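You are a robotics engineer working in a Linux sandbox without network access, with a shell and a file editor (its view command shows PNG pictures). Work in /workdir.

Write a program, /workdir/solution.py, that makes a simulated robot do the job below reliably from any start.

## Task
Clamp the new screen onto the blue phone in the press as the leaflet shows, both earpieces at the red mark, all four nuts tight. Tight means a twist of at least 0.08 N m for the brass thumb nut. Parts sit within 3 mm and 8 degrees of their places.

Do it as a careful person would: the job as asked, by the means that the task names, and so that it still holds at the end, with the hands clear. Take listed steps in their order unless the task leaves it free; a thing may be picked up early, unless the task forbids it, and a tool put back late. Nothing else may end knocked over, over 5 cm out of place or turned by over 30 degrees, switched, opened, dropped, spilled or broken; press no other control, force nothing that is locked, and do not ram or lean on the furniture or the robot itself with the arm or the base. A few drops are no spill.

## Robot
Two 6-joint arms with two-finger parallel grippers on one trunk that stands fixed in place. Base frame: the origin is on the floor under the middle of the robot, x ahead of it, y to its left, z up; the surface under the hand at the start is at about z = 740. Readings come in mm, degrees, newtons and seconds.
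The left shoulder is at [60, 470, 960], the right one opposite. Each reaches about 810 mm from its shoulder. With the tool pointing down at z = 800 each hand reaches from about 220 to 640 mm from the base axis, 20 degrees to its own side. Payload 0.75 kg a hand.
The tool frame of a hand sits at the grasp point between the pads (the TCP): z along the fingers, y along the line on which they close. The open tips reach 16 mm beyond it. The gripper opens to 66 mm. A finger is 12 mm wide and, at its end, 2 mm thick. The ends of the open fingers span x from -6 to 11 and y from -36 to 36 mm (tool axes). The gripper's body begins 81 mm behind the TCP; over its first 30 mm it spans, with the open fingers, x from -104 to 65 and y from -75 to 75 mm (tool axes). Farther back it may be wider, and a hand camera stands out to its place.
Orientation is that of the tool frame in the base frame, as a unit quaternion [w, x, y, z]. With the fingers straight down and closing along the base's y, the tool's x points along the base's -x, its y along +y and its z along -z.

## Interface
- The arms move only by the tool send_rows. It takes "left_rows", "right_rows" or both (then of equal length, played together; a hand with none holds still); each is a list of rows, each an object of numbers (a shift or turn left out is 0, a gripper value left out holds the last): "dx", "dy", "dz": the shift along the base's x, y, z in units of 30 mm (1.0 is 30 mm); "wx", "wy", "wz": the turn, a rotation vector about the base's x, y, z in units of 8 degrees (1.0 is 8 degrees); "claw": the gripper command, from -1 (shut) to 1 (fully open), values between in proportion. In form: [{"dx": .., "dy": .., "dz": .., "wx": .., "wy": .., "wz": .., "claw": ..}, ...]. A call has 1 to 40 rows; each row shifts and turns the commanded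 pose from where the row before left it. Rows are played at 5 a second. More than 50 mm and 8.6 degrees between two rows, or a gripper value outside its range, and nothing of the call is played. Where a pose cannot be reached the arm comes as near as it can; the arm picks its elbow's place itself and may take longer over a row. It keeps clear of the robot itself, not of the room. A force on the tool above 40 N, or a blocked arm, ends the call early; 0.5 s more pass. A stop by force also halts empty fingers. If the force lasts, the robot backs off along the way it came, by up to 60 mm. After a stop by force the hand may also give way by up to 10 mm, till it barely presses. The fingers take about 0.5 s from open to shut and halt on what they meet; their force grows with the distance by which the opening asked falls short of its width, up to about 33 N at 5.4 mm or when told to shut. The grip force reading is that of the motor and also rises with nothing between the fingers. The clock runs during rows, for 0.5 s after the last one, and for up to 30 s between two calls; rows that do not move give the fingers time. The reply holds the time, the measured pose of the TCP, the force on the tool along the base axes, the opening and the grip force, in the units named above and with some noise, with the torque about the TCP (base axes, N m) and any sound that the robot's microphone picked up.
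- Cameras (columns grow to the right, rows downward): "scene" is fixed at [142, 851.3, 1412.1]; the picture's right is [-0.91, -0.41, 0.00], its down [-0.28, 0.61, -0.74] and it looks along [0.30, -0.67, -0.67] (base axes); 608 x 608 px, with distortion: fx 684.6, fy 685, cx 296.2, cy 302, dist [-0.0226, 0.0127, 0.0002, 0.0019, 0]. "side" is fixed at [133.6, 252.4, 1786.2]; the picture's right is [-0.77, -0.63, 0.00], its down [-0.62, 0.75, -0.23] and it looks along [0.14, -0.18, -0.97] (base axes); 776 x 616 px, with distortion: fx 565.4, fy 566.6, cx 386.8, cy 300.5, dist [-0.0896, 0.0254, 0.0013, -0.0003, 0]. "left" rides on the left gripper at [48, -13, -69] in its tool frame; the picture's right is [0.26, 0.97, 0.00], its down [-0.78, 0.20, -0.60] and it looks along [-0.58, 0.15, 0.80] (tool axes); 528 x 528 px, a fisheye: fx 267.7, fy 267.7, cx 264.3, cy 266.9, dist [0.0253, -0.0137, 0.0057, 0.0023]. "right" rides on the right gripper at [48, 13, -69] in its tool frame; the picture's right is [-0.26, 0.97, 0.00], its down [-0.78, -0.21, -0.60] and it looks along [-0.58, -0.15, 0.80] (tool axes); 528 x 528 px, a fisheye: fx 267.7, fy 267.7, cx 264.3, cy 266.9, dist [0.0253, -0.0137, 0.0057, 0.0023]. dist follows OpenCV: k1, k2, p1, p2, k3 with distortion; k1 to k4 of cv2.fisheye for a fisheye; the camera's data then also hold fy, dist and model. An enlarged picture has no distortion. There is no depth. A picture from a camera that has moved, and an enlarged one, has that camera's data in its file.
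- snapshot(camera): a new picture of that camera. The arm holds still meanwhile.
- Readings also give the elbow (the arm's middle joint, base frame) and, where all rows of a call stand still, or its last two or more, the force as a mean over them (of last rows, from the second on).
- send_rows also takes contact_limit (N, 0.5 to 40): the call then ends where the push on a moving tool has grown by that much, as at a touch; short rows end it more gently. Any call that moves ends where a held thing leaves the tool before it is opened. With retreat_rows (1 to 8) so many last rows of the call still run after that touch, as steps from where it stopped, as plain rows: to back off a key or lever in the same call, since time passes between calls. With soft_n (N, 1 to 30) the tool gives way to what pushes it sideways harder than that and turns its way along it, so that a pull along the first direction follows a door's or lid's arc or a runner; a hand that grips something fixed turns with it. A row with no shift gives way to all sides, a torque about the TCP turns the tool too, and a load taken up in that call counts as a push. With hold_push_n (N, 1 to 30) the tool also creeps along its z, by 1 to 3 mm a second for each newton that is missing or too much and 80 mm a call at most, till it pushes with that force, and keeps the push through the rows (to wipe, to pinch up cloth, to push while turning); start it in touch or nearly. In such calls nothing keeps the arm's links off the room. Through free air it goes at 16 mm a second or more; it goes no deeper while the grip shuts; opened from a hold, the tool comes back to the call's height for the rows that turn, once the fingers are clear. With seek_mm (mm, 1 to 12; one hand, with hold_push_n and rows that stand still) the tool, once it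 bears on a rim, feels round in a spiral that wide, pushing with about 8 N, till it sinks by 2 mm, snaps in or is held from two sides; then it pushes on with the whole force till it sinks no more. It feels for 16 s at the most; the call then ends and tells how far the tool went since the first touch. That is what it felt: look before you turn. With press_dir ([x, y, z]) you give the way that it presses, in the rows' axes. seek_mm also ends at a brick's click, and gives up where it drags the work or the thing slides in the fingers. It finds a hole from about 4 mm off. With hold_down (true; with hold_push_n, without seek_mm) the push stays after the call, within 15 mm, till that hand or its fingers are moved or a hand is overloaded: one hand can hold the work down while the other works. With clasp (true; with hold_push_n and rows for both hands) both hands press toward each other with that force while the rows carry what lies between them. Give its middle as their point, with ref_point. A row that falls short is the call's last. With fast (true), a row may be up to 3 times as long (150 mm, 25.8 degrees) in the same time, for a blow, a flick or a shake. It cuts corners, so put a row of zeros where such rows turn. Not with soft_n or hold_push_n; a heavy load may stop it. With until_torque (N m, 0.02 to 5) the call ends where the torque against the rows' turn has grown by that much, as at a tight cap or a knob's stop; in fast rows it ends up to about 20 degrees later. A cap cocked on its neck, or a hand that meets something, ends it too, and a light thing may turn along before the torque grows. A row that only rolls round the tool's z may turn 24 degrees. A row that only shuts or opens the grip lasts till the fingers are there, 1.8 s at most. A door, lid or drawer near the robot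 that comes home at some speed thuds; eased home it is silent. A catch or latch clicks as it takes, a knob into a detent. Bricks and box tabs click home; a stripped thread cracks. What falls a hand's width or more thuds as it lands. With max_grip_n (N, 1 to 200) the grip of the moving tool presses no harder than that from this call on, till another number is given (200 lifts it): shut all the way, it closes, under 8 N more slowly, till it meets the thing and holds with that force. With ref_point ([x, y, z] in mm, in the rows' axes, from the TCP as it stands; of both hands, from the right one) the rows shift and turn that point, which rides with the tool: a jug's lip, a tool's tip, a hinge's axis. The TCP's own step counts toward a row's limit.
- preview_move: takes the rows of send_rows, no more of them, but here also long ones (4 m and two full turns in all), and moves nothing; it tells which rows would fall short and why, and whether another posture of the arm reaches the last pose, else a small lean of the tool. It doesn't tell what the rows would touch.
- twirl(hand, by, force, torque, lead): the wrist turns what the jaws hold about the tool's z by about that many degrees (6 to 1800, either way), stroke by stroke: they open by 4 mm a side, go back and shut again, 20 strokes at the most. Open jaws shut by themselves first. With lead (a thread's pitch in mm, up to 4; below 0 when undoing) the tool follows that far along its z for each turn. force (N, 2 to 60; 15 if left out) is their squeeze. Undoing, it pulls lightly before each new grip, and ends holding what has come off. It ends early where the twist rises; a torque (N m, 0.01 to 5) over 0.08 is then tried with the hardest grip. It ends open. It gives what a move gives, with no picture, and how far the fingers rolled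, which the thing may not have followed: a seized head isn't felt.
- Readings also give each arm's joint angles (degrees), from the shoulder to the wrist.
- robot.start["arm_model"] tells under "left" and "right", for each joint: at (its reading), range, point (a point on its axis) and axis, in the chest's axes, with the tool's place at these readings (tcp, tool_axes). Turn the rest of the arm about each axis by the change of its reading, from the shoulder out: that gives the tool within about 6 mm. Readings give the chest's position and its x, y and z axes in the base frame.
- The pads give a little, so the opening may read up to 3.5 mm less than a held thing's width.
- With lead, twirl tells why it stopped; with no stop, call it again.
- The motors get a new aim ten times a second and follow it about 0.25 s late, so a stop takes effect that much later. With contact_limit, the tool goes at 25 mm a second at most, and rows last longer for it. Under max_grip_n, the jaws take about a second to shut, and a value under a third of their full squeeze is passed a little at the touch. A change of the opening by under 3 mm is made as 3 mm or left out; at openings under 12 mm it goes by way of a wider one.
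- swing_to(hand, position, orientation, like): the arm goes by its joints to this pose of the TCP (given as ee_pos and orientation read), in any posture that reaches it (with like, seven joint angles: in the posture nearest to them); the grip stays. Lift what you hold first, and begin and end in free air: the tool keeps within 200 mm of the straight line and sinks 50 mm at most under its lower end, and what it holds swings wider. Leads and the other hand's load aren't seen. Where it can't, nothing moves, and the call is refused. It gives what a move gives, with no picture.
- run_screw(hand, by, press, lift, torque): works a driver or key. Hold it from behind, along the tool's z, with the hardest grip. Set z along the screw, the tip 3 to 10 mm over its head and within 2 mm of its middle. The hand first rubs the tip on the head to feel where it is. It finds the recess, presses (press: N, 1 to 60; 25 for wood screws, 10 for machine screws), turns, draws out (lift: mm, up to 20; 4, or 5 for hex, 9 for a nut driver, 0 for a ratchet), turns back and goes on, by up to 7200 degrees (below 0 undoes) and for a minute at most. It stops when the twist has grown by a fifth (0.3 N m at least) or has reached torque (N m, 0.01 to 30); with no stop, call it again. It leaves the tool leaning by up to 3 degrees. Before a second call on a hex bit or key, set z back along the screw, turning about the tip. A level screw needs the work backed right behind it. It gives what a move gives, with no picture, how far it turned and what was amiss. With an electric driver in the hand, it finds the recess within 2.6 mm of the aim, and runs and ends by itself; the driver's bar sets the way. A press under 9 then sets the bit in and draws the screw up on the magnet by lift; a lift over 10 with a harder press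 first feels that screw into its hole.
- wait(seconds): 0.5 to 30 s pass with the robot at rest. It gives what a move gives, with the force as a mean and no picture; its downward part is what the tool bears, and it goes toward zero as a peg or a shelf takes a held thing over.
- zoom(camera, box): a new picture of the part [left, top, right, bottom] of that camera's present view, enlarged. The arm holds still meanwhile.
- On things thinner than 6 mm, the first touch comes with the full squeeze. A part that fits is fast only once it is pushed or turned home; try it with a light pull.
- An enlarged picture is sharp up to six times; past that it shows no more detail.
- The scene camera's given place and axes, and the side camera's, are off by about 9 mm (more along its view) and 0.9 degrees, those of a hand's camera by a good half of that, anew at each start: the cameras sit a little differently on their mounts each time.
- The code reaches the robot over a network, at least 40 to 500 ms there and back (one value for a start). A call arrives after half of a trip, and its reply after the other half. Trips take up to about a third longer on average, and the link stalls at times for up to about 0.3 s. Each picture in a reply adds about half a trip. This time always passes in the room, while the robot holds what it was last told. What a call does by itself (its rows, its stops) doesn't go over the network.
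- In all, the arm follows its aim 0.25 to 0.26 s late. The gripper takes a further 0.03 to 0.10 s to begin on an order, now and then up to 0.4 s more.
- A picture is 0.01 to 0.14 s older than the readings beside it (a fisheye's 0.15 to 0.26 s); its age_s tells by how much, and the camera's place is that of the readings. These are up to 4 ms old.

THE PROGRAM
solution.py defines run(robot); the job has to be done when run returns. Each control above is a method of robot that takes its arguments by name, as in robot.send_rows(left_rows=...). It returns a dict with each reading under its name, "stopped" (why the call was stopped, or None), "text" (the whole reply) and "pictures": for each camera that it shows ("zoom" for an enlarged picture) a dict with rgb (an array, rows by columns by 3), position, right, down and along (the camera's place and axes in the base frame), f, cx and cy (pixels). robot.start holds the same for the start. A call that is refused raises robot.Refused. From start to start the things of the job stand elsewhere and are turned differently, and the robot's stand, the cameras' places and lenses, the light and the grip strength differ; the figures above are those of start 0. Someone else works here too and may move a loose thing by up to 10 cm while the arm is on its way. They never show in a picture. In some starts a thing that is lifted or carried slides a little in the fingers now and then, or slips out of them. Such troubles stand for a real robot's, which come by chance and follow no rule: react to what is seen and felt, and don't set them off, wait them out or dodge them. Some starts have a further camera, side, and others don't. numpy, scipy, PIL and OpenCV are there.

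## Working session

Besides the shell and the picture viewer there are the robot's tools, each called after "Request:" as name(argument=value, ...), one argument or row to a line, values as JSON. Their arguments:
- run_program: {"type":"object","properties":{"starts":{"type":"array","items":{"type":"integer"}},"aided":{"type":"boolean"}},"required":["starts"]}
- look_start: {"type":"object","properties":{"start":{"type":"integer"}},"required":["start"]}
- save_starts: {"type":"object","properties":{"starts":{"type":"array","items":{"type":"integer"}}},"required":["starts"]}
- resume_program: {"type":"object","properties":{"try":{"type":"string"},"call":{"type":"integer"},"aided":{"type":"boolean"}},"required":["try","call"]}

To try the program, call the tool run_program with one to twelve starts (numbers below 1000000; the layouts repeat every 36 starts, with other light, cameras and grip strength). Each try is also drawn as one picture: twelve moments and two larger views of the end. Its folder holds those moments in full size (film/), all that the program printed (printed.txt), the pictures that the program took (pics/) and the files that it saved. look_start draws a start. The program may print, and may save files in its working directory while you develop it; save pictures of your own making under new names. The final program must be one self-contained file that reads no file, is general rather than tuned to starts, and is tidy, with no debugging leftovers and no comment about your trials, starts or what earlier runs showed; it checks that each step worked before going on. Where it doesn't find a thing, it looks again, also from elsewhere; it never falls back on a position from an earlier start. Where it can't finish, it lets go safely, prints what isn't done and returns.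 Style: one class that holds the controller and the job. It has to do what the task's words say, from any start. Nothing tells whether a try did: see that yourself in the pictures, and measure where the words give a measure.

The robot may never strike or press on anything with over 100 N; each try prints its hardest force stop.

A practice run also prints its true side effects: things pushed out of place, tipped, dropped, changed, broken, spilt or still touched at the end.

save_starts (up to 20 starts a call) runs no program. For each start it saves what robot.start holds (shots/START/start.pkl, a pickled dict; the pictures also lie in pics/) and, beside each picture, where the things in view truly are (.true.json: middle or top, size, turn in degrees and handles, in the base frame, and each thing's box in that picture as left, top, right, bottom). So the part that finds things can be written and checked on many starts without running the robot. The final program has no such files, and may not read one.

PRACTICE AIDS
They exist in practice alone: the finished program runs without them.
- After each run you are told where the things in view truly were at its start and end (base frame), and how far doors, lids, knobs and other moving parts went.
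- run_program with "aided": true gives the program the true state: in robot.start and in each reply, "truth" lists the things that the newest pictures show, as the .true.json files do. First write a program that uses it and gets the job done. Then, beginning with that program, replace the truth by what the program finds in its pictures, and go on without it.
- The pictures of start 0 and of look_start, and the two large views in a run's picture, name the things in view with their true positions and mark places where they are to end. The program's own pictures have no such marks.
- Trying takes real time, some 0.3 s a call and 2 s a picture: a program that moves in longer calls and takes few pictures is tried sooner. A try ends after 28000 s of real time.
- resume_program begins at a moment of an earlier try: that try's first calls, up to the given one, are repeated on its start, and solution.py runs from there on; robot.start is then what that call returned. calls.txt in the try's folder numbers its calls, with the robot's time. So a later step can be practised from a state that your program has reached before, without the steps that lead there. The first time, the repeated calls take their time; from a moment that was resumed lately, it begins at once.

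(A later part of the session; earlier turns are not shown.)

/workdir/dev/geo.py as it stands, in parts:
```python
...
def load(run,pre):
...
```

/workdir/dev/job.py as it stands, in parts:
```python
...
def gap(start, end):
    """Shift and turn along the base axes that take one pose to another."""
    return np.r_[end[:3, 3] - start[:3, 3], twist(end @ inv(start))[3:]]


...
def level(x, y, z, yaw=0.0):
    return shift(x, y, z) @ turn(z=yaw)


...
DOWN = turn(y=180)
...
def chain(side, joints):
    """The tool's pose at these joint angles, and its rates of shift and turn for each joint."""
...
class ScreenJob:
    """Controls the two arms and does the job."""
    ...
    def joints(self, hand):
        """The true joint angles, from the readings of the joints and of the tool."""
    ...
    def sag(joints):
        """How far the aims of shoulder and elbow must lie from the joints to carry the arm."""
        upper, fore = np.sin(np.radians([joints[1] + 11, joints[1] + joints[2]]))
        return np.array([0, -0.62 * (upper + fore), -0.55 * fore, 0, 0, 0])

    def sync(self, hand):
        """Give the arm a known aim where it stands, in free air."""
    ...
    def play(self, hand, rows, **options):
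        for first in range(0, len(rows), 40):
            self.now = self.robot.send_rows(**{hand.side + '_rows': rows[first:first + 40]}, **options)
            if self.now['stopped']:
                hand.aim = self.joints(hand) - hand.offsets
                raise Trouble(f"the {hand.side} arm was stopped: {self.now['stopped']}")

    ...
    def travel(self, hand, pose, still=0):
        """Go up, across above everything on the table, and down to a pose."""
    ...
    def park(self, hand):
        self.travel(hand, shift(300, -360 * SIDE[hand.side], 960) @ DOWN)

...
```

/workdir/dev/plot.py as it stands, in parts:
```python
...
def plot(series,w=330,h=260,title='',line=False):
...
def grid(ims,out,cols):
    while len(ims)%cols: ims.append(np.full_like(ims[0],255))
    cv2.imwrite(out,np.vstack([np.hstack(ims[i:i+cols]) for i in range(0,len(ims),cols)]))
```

```bash
cd /workdir; cat > /tmp/c2.py <<'E'
import sys,pickle; sys.path.insert(0,'/workdir/dev')
from job import *
from plot import *
np.set_printoptions(precision=2,suppress=True,linewidth=220)
L=pickle.load(open('runs/010_start10/log.pkl','rb'));A=[];B=[];C=[]
for k in range(6):
    R=[e for e in L if e[0]==('ramp',k)]
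    a=np.array([e[1][k] for e in R]);q=np.array([e[2][k] for e in R]);tau=np.array([(chain('left',e[2])[1].T@np.r_[e[3][:3]/1000*57.3,e[3][3:]])[k] for e in R])
    A.append(plot([(a-a[0],q-a[0])],title=f'aim/q {k}',line=True,w=300));B.append(plot([(a-q,tau)],title=f'lag/torque {k}',w=300,line=True))
    S=[]
    for up,n in((1.2,1),(2,1),(2,3)):
        R=[e for e in L if e[0]==('run',k,up,n)];d=np.array([e[1][k]-e[2][k] for e in R]);S.append((np.arange(8),d))
        o=np.diff([e[2] for e in R],axis=0).std(0)
        print(k,up,n,'lag %.2f sd %.3f'%(d.mean(),d.std()),'others',o)
    C.append(plot(S,line=True,w=300,title='lag after run-up'))
print(chain('left',L[0][2])[1])
grid(A+B+C,'/tmp/a.png',6)
E
python3 /tmp/c2.py
```

```text
0 1.2 1 lag -0.28 sd 0.085 others [0.38 0.02 0.04 0.14 0.2  0.07]
0 2 1 lag -0.25 sd 0.102 others [0.73 0.04 0.09 0.18 0.14 0.04]
0 2 3 lag -0.28 sd 0.105 others [0.34 0.01 0.11 0.14 0.34 0.16]
1 1.2 1 lag -0.31 sd 0.183 others [0.04 0.26 0.13 0.04 0.17 0.07]
1 2 1 lag -0.48 sd 0.249 others [0.01 0.53 0.28 0.03 0.33 0.04]
1 2 3 lag -0.44 sd 0.197 others [0.02 0.45 0.25 0.08 0.35 0.01]
2 1.2 1 lag -0.69 sd 0.331 others [0.03 0.05 0.4  0.1  0.27 0.02]
2 2 1 lag -0.58 sd 0.377 others [0.01 0.02 0.67 0.19 0.29 0.01]
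2 2 3 lag -0.57 sd 0.200 others [0.02 0.02 0.53 0.12 0.24 0.01]
3 1.2 1 lag -0.30 sd 0.173 others [0.02 0.02 0.07 0.42 0.25 0.07]
3 2 1 lag -0.32 sd 0.108 others [0.02 0.02 0.04 0.33 0.21 0.07]
3 2 3 lag -0.28 sd 0.091 others [0.02 0.03 0.05 0.5  0.24 0.02]
4 1.2 1 lag -0.93 sd 0.311 others [0.01 0.02 0.11 0.15 0.38 0.03]
4 2 1 lag -0.91 sd 0.295 others [0.02 0.02 0.04 0.16 0.84 0.02]
4 2 3 lag -0.93 sd 0.250 others [0.03 0.02 0.08 0.14 0.86 0.01]
5 1.2 1 lag -0.29 sd 0.111 others [0.   0.01 0.02 0.14 0.04 0.48]
5 2 1 lag -0.46 sd 0.179 others [0.01 0.03 0.05 0.08 0.21 0.24]
5 2 3 lag -0.39 sd 0.079 others [0.03 0.02 0.07 0.13 0.14 0.43]
[[-7.6  -1.01 -2.83 -2.72 -2.08 -0.  ]
 [-5.6   1.36  3.82 -2.02  2.8  -0.  ]
 [ 0.   -9.44 -5.07  0.02  0.01  0.  ]
 [-0.    0.8   0.8  -0.58  0.8   0.01]
 [-0.    0.59  0.59  0.78  0.6  -0.  ]
 [-1.    0.    0.    0.24 -0.    1.  ]]
```

View /tmp/a.png

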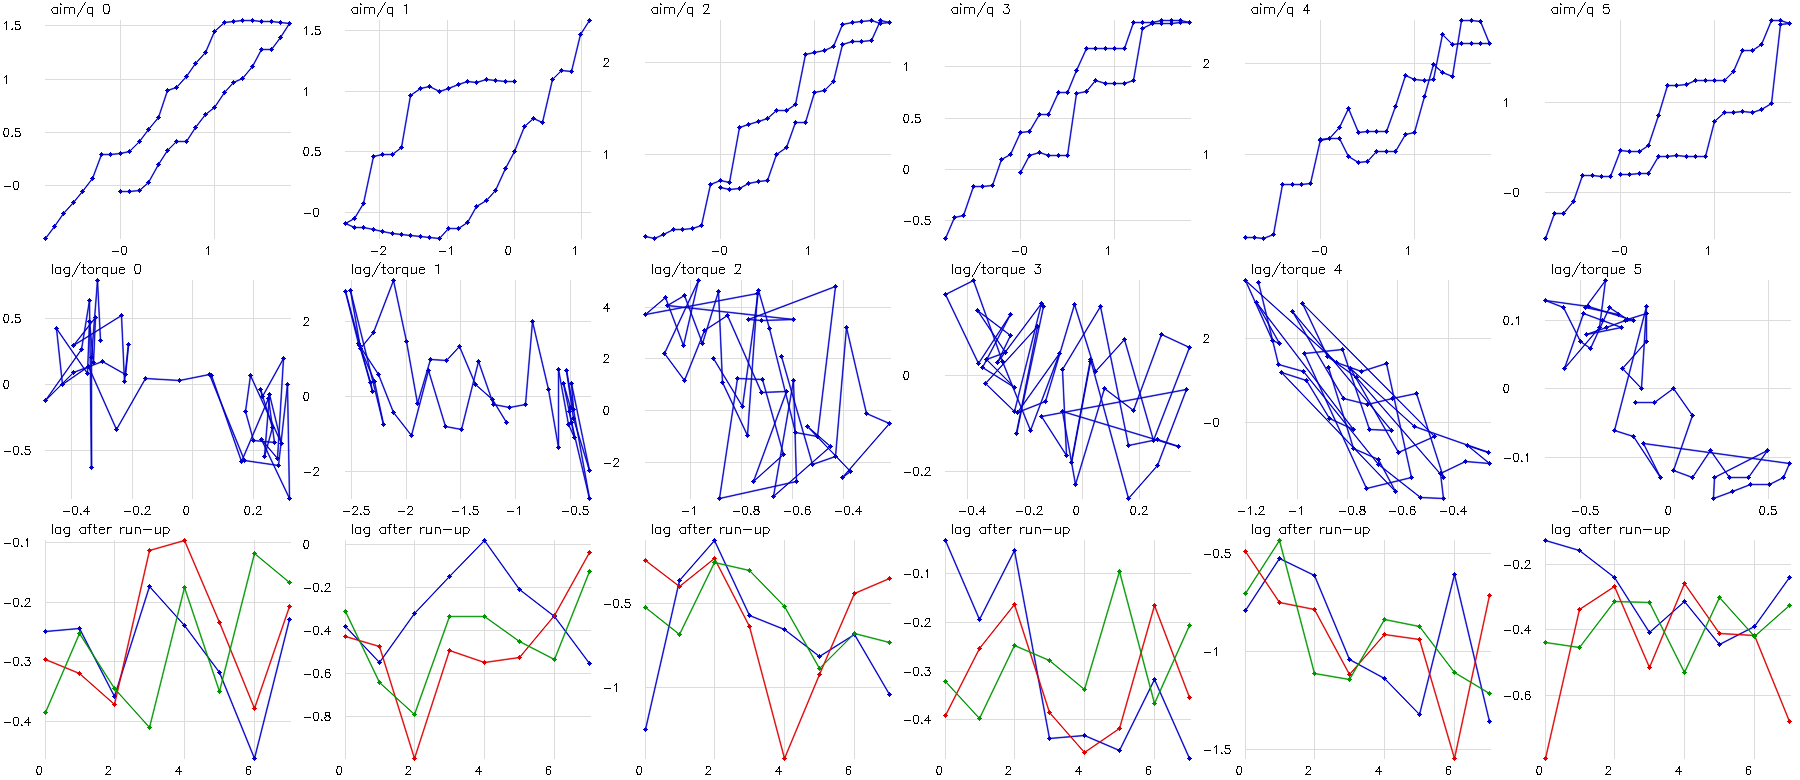

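```bash
cd /workdir; cat > /tmp/c3.py <<'E'
import sys,pickle; sys.path.insert(0,'/workdir/dev')
from job import *
from plot import *
np.set_printoptions(precision=2,suppress=True,linewidth=220)
L=pickle.load(open('runs/010_start10/log.pkl','rb'));A=[];B=[];C=[]
for k in (2,3,4,5):
    R=[e for e in L if e[0]==('ramp',k)]
    a=np.array([e[1] for e in R]);q=np.array([e[2] for e in R]);n=np.arange(len(R))
    A.append(plot([(n,q[:,i]-q[0,i]) for i in range(6)]+[(n,a[:,k]-a[0,k])],title=f'q, ramp {k}',line=True,w=470,h=350))
    F=np.array([e[3] for e in R])
    B.append(plot([(n,F[:,i]) for i in range(3)],title='force',line=True,w=470,h=350))
    C.append(plot([(n,F[:,i]) for i in range(3,6)],title='moment',line=True,w=470,h=350))
print(L[0])
grid(A+B+C,'/tmp/a.png',4)
E
python3 /tmp/c3.py
```

```text
(('ramp', 0), array([53.6 , 43.33, 59.08,  0.14, 76.13, 53.64]), array([53.54, 43.75, 60.27,  0.28, 76.2 , 53.38]), array([-10.5 ,  14.3 ,   0.7 ,   0.08,  -0.03,  -0.08]))
```

View /tmp/a.png

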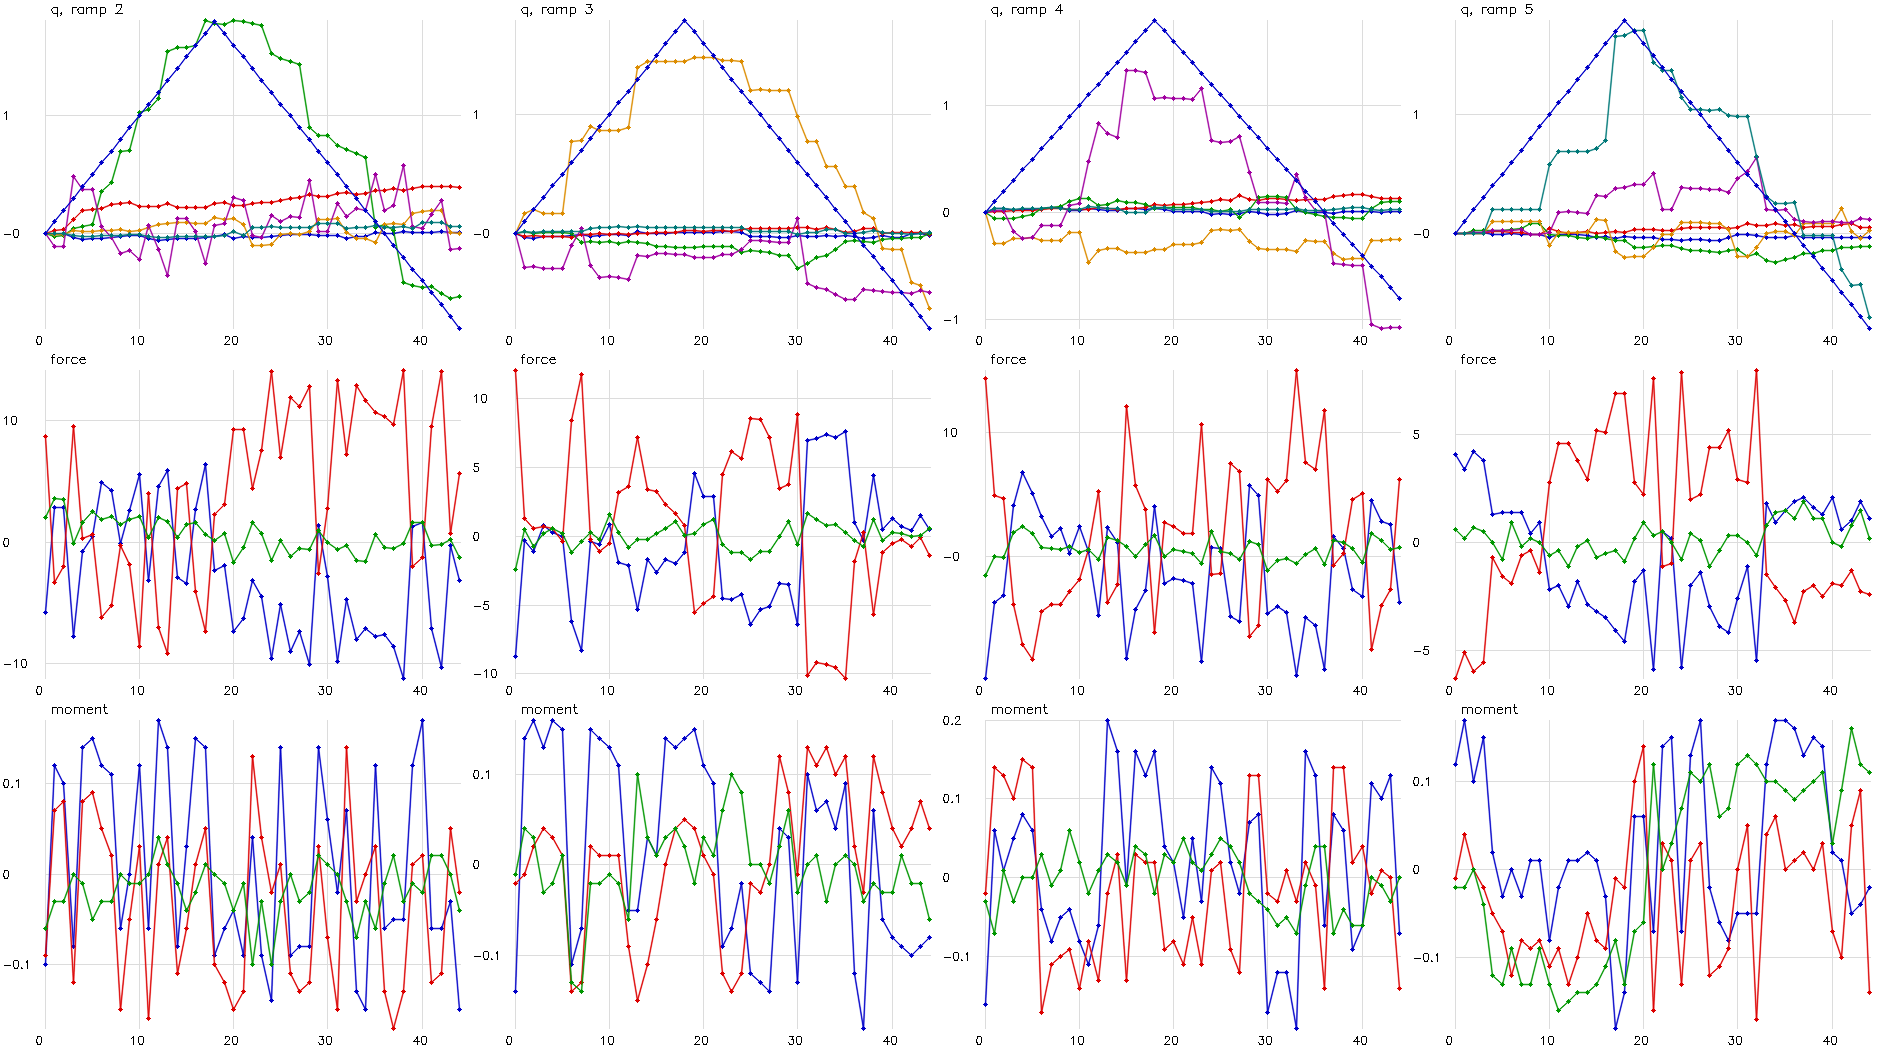

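```bash
cd /workdir; cat > solution.py <<'E'
import sys,pickle,time; sys.path.insert(0,'/workdir/dev')
from job import *
np.set_printoptions(precision=2,suppress=True,linewidth=220)
def run(robot):
    j=ScreenJob(robot);rng=np.random.default_rng(0);log=[]
    for h in j.hands: j.sync(h);j.park(h)
    h=j.hands[0]
    P=level(380,30,860,0)@DOWN;j.travel(h,P);a0=h.aim.copy()
    def aims(a,tag):
        pose=chain(h.side,a)[0];h.aim=a
        j.now=robot.swing_to(hand=h.side, position=pose[:3, 3].tolist(), like=np.insert(a, 2, 0).tolist(),
            orientation=np.roll(Rotation.from_matrix(pose[:3, :3]).as_quat(), 1).tolist())
        log.append((tag,h.aim.copy(),j.joints(h),np.r_[j.now['left_force'],j.now['left_moment']],j.now['time_s']))
    for k in range(6):
        e=np.eye(6)[k]
        for d in list(np.arange(0,1.81,0.1))+list(np.arange(1.7,-0.9,-0.1)):
            aims(a0+e*d*(1 if k!=1 else -1.4),('ramp',k))
    print(j.now['text'])
    for i in range(20):
        j.play(h,[{}]);log.append((('ramp',6),h.aim.copy(),j.joints(h),np.r_[j.now['left_force'],j.now['left_moment']],j.now['time_s']))
    print(j.now['text'])
    pickle.dump(log,open('log.pkl','wb'))
E
cat > /tmp/c3.py <<'E'
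import sys,pickle; sys.path.insert(0,'/workdir/dev')
from job import *
from plot import *
np.set_printoptions(precision=2,suppress=True,linewidth=220)
L=pickle.load(open(sys.argv[1],'rb'));A=[];B=[];C=[]
for k in range(7):
    R=[e for e in L if e[0]==('ramp',k)]
    a=np.array([e[1] for e in R]);q=np.array([e[2] for e in R]);n=np.arange(len(R));k%=6
    A.append(plot([(n,q[:,i]-a[0,i]) for i in range(6)]+[(n,a[:,k]-a[0,k])],title=f'q, ramp {k}',line=True,w=470,h=450))
print(np.diff([e[4] for e in L])[::20])
grid(A,'/tmp/a.png',4)
E
```

```text
(no output)
```

Request:
run_program(
  starts=[10],
  aided=true,
)

```text
start 10: the program ran to its end; ended at 264 s after 295 calls; force stops 0; side effects: none; picture: runs/011_start10/film.png
truly, at the start (base frame, mm): screen press middle [419.0, 52.0, 772.0], turned -88.0 degrees; orange corner stop middle [289.0, 162.0, 752.0], turned 157.0 degrees; orange corner stop middle [376.0, 216.0, 752.0], turned -177.0 degrees; orange corner stop middle [270.0, 41.0, 752.0], turned -91.0 degrees; orange corner stop middle [383.0, 357.0, 752.0], turned -140.0 degrees; green rubber pad middle [511.0, 357.0, 754.0], turned -92.0 degrees; open blue phone middle [508.0, 271.0, 757.0], turned -92.0 degrees; white screen bezel middle [504.0, 185.0, 754.0], turned -92.0 degrees; new phone screen middle [520.0, -105.0, 754.0], turned -87.0 degrees; yellow rubber pad middle [525.0, -191.0, 756.0], turned -87.0 degrees; pressure plate middle [530.0, -277.0, 758.0], turned -87.0 degrees; red clamp bar middle [263.0, -114.0, 745.0], turned -93.0 degrees; red clamp bar middle [364.0, -326.0, 745.0], turned 11.0 degrees; brass thumb nut middle [280.0, -16.0, 747.0], turned -24.0 degrees; brass thumb nut middle [330.0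, -60.0, 747.0], turned -145.0 degrees; brass thumb nut middle [328.0, -147.0, 747.0], turned 61.0 degrees
truly, at the end (base frame, mm): screen press middle [419.0, 52.0, 772.0], turned -88.0 degrees; orange corner stop middle [289.0, 162.0, 752.0], turned 157.0 degrees; orange corner stop middle [376.0, 216.0, 752.0], turned -177.0 degrees; orange corner stop middle [270.0, 41.0, 752.0], turned -91.0 degrees; orange corner stop middle [383.0, 357.0, 752.0], turned -140.0 degrees; green rubber pad middle [511.0, 357.0, 754.0], turned -92.0 degrees; open blue phone middle [508.0, 271.0, 757.0], turned -92.0 degrees; white screen bezel middle [504.0, 185.0, 754.0], turned -92.0 degrees; new phone screen middle [520.0, -105.0, 754.0], turned -87.0 degrees; yellow rubber pad middle [525.0, -191.0, 756.0], turned -87.0 degrees; pressure plate middle [530.0, -277.0, 758.0], turned -87.0 degrees; red clamp bar middle [263.0, -114.0, 745.0], turned -93.0 degrees; red clamp bar middle [364.0, -326.0, 745.0], turned 11.0 degrees; brass thumb nut middle [280.0, -16.0, 747.0], turned -24.0 degrees; brass thumb nut middle [330.0, -60.0, 747.0], turned -145.0 degrees; brass thumb nut middle [328.0, -147.0, 747.0], turned 61.0 degrees
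time_s: 246.0
left_ee_pos: [382.4, 32.4, 860.2]
left_orientation: [-0.001, 0.004, 1.0, -0.001]
left_force: [1.0, -1.7, -0.9]
left_moment: [-0.03, -0.15, 0.11]
left_width: 65.9
left_finger_force: 0.0
left_joint angles: [53.5, 44.4, 0.0, 59.7, 0.2, 76.0, 53.0]
left_elbow: [210.0, 267.2, 1132.9]
right_ee_pos: [299.6, -360.8, 960.1]
right_orientation: [0.004, 0.001, 1.0, 0.001]
right_force: [0.3, 0.1, 0.5]
right_moment: [0.01, -0.02, -0.02]
right_width: 65.9
right_finger_force: 0.0
right_joint angles: [24.5, -14.8, 0.0, 125.3, 0.0, 69.1, 24.6]
right_elbow: [43.0, -477.9, 1264.9]
chest position: [0.1, -0.2, 959.9]
chest axes: [[1.0, 0.0, 0.0], [0.0, 1.0, 0.0], [0.0, 0.0, 1.0]]
time_s: 263.5
left_ee_pos: [382.1, 32.8, 860.0]
left_orientation: [-0.002, 0.004, 1.0, 0.0]
left_force: [0.6, -0.4, 0.8]
left_mean force: [0.14, -0.57, -0.07]
left_moment: [0.0, -0.09, 0.07]
left_width: 65.9
left_finger_force: 0.2
left_joint angles: [53.5, 44.4, 0.0, 59.7, 0.2, 76.0, 52.9]
left_elbow: [210.0, 267.2, 1132.9]
right_ee_pos: [299.6, -360.8, 960.1]
right_orientation: [0.004, 0.001, 1.0, 0.001]
right_force: [-0.2, -0.3, 0.1]
right_mean force: [0.23, -0.15, 0.05]
right_moment: [0.03, 0.02, 0.0]
right_width: 65.9
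right_finger_force: 0.0
right_joint angles: [24.5, -14.8, 0.0, 125.3, 0.0, 69.1, 24.6]
right_elbow: [43.0, -477.9, 1264.9]
left joints allow a turn about the tool's z of: [220.0, -120.0]
chest position: [0.1, -0.2, 959.9]
chest axes: [[1.0, 0.0, 0.0], [0.0, 1.0, 0.0], [0.0, 0.0, 1.0]]
```

```bash
cd /workdir; python3 /tmp/c3.py runs/011_start10/log.pkl
```

```text
[0.9 0.9 0.8 0.8 0.9 0.9 0.9 0.8 0.9 0.9 0.9 0.9 0.9 0.9 0.8]
```

View /tmp/a.png

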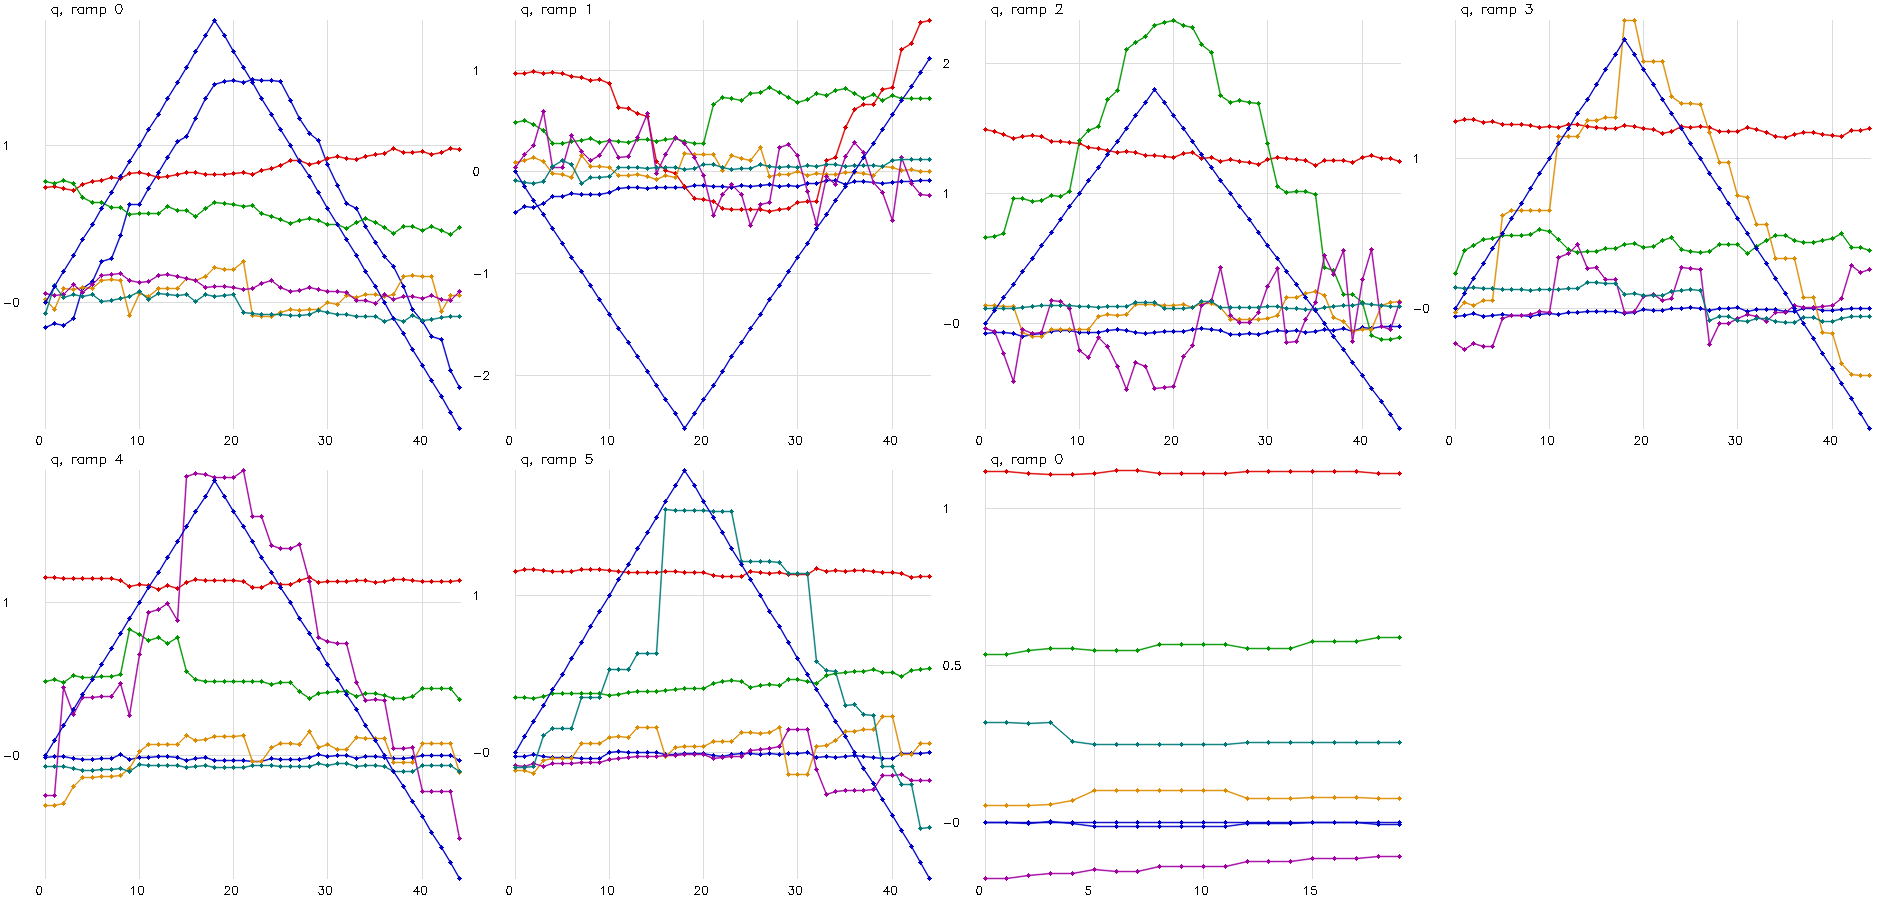

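```bash
cd /workdir; cat > /tmp/c4.py <<'E'
import sys,pickle; sys.path.insert(0,'/workdir/dev')
from job import *
from plot import *
np.set_printoptions(precision=2,suppress=True,linewidth=220)
L=pickle.load(open(sys.argv[1],'rb'))
a=np.array([e[1] for e in L]);q=np.array([e[2] for e in L]);n=np.arange(len(L))
G=np.array([gap(chain('left',e[1]-ScreenJob.sag(e[1]))[0],chain('left',e[2])[0]) for e in L])
grid([plot([(n,q[:,i]-a[:,i])],title=f'q-a {i}',w=620,h=230,line=True) for i in range(6)]+[plot([(n,G[:,i])],title=f'gap {i}',w=620,h=230,line=True) for i in range(6)],'/tmp/a.png',3)
E
python3 /tmp/c4.py runs/010_start10/log.pkl; head -c 1500 runs/010_start10/calls.txt; sed -n 20,24p runs/010_start10/calls.txt
```

```text
1 0.8 s swing_to
2 3.5 s send_rows
3 4.4 s swing_to
4 6.5 s send_rows
5 9.3 s send_rows
6 10.2 s send_rows
7 11.1 s send_rows
8 11.9 s send_rows
9 12.9 s send_rows
10 13.8 s send_rows
11 14.7 s send_rows
12 15.6 s send_rows
13 16.4 s send_rows
14 17.3 s send_rows
15 18.2 s send_rows
16 19.0 s send_rows
17 19.9 s send_rows
18 20.8 s send_rows
19 21.7 s send_rows
20 22.5 s send_rows
21 23.4 s send_rows
22 24.3 s send_rows
23 25.1 s send_rows
24 26.0 s send_rows
25 26.9 s send_rows
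26 27.8 s send_rows
27 28.6 s send_rows
28 29.5 s send_rows
29 30.4 s send_rows
30 31.3 s send_rows
31 32.2 s send_rows
32 33.0 s send_rows
33 33.9 s send_rows
34 35.0 s send_rows
35 35.9 s send_rows
36 36.8 s send_rows
37 37.8 s send_rows
38 38.7 s send_rows
39 39.5 s send_rows
40 40.4 s send_rows
41 41.3 s send_rows
42 42.1 s send_rows
43 43.0 s send_rows
44 43.9 s send_rows
45 44.7 s send_rows
46 45.6 s send_rows
47 46.5 s send_rows
48 47.4 s send_rows
49 48.2 s send_rows
50 49.1 s send_rows
51 50.2 s send_rows
52 51.3 s send_rows
53 52.4 s send_rows
54 53.5 s send_rows
55 54.5 s send_rows
56 55.6 s send_rows
57 56.7 s send_rows
58 57.8 s send_rows
59 58.9 s send_rows
60 59.9 s send_rows
61 61.0 s send_rows
62 62.1 s send_rows
63 63.3 s send_rows
64 64.3 s send_rows
65 65.4 s send_rows
66 66.6 s send_rows
67 68.2 s send_rows
68 69.6 s send_rows
69 71.1 s send_rows
70 72.6 s send_rows
71 74.1 s send_rows
72 75.5 s send_rows
73 77.0 s send_rows
74 78.5 s send_rows
75 79.4 s send_rows
76 80.3 s send_r20 22.5 s send_rows
21 23.4 s send_rows
22 24.3 s send_rows
23 25.1 s send_rows
24 26.0 s send_rows
```

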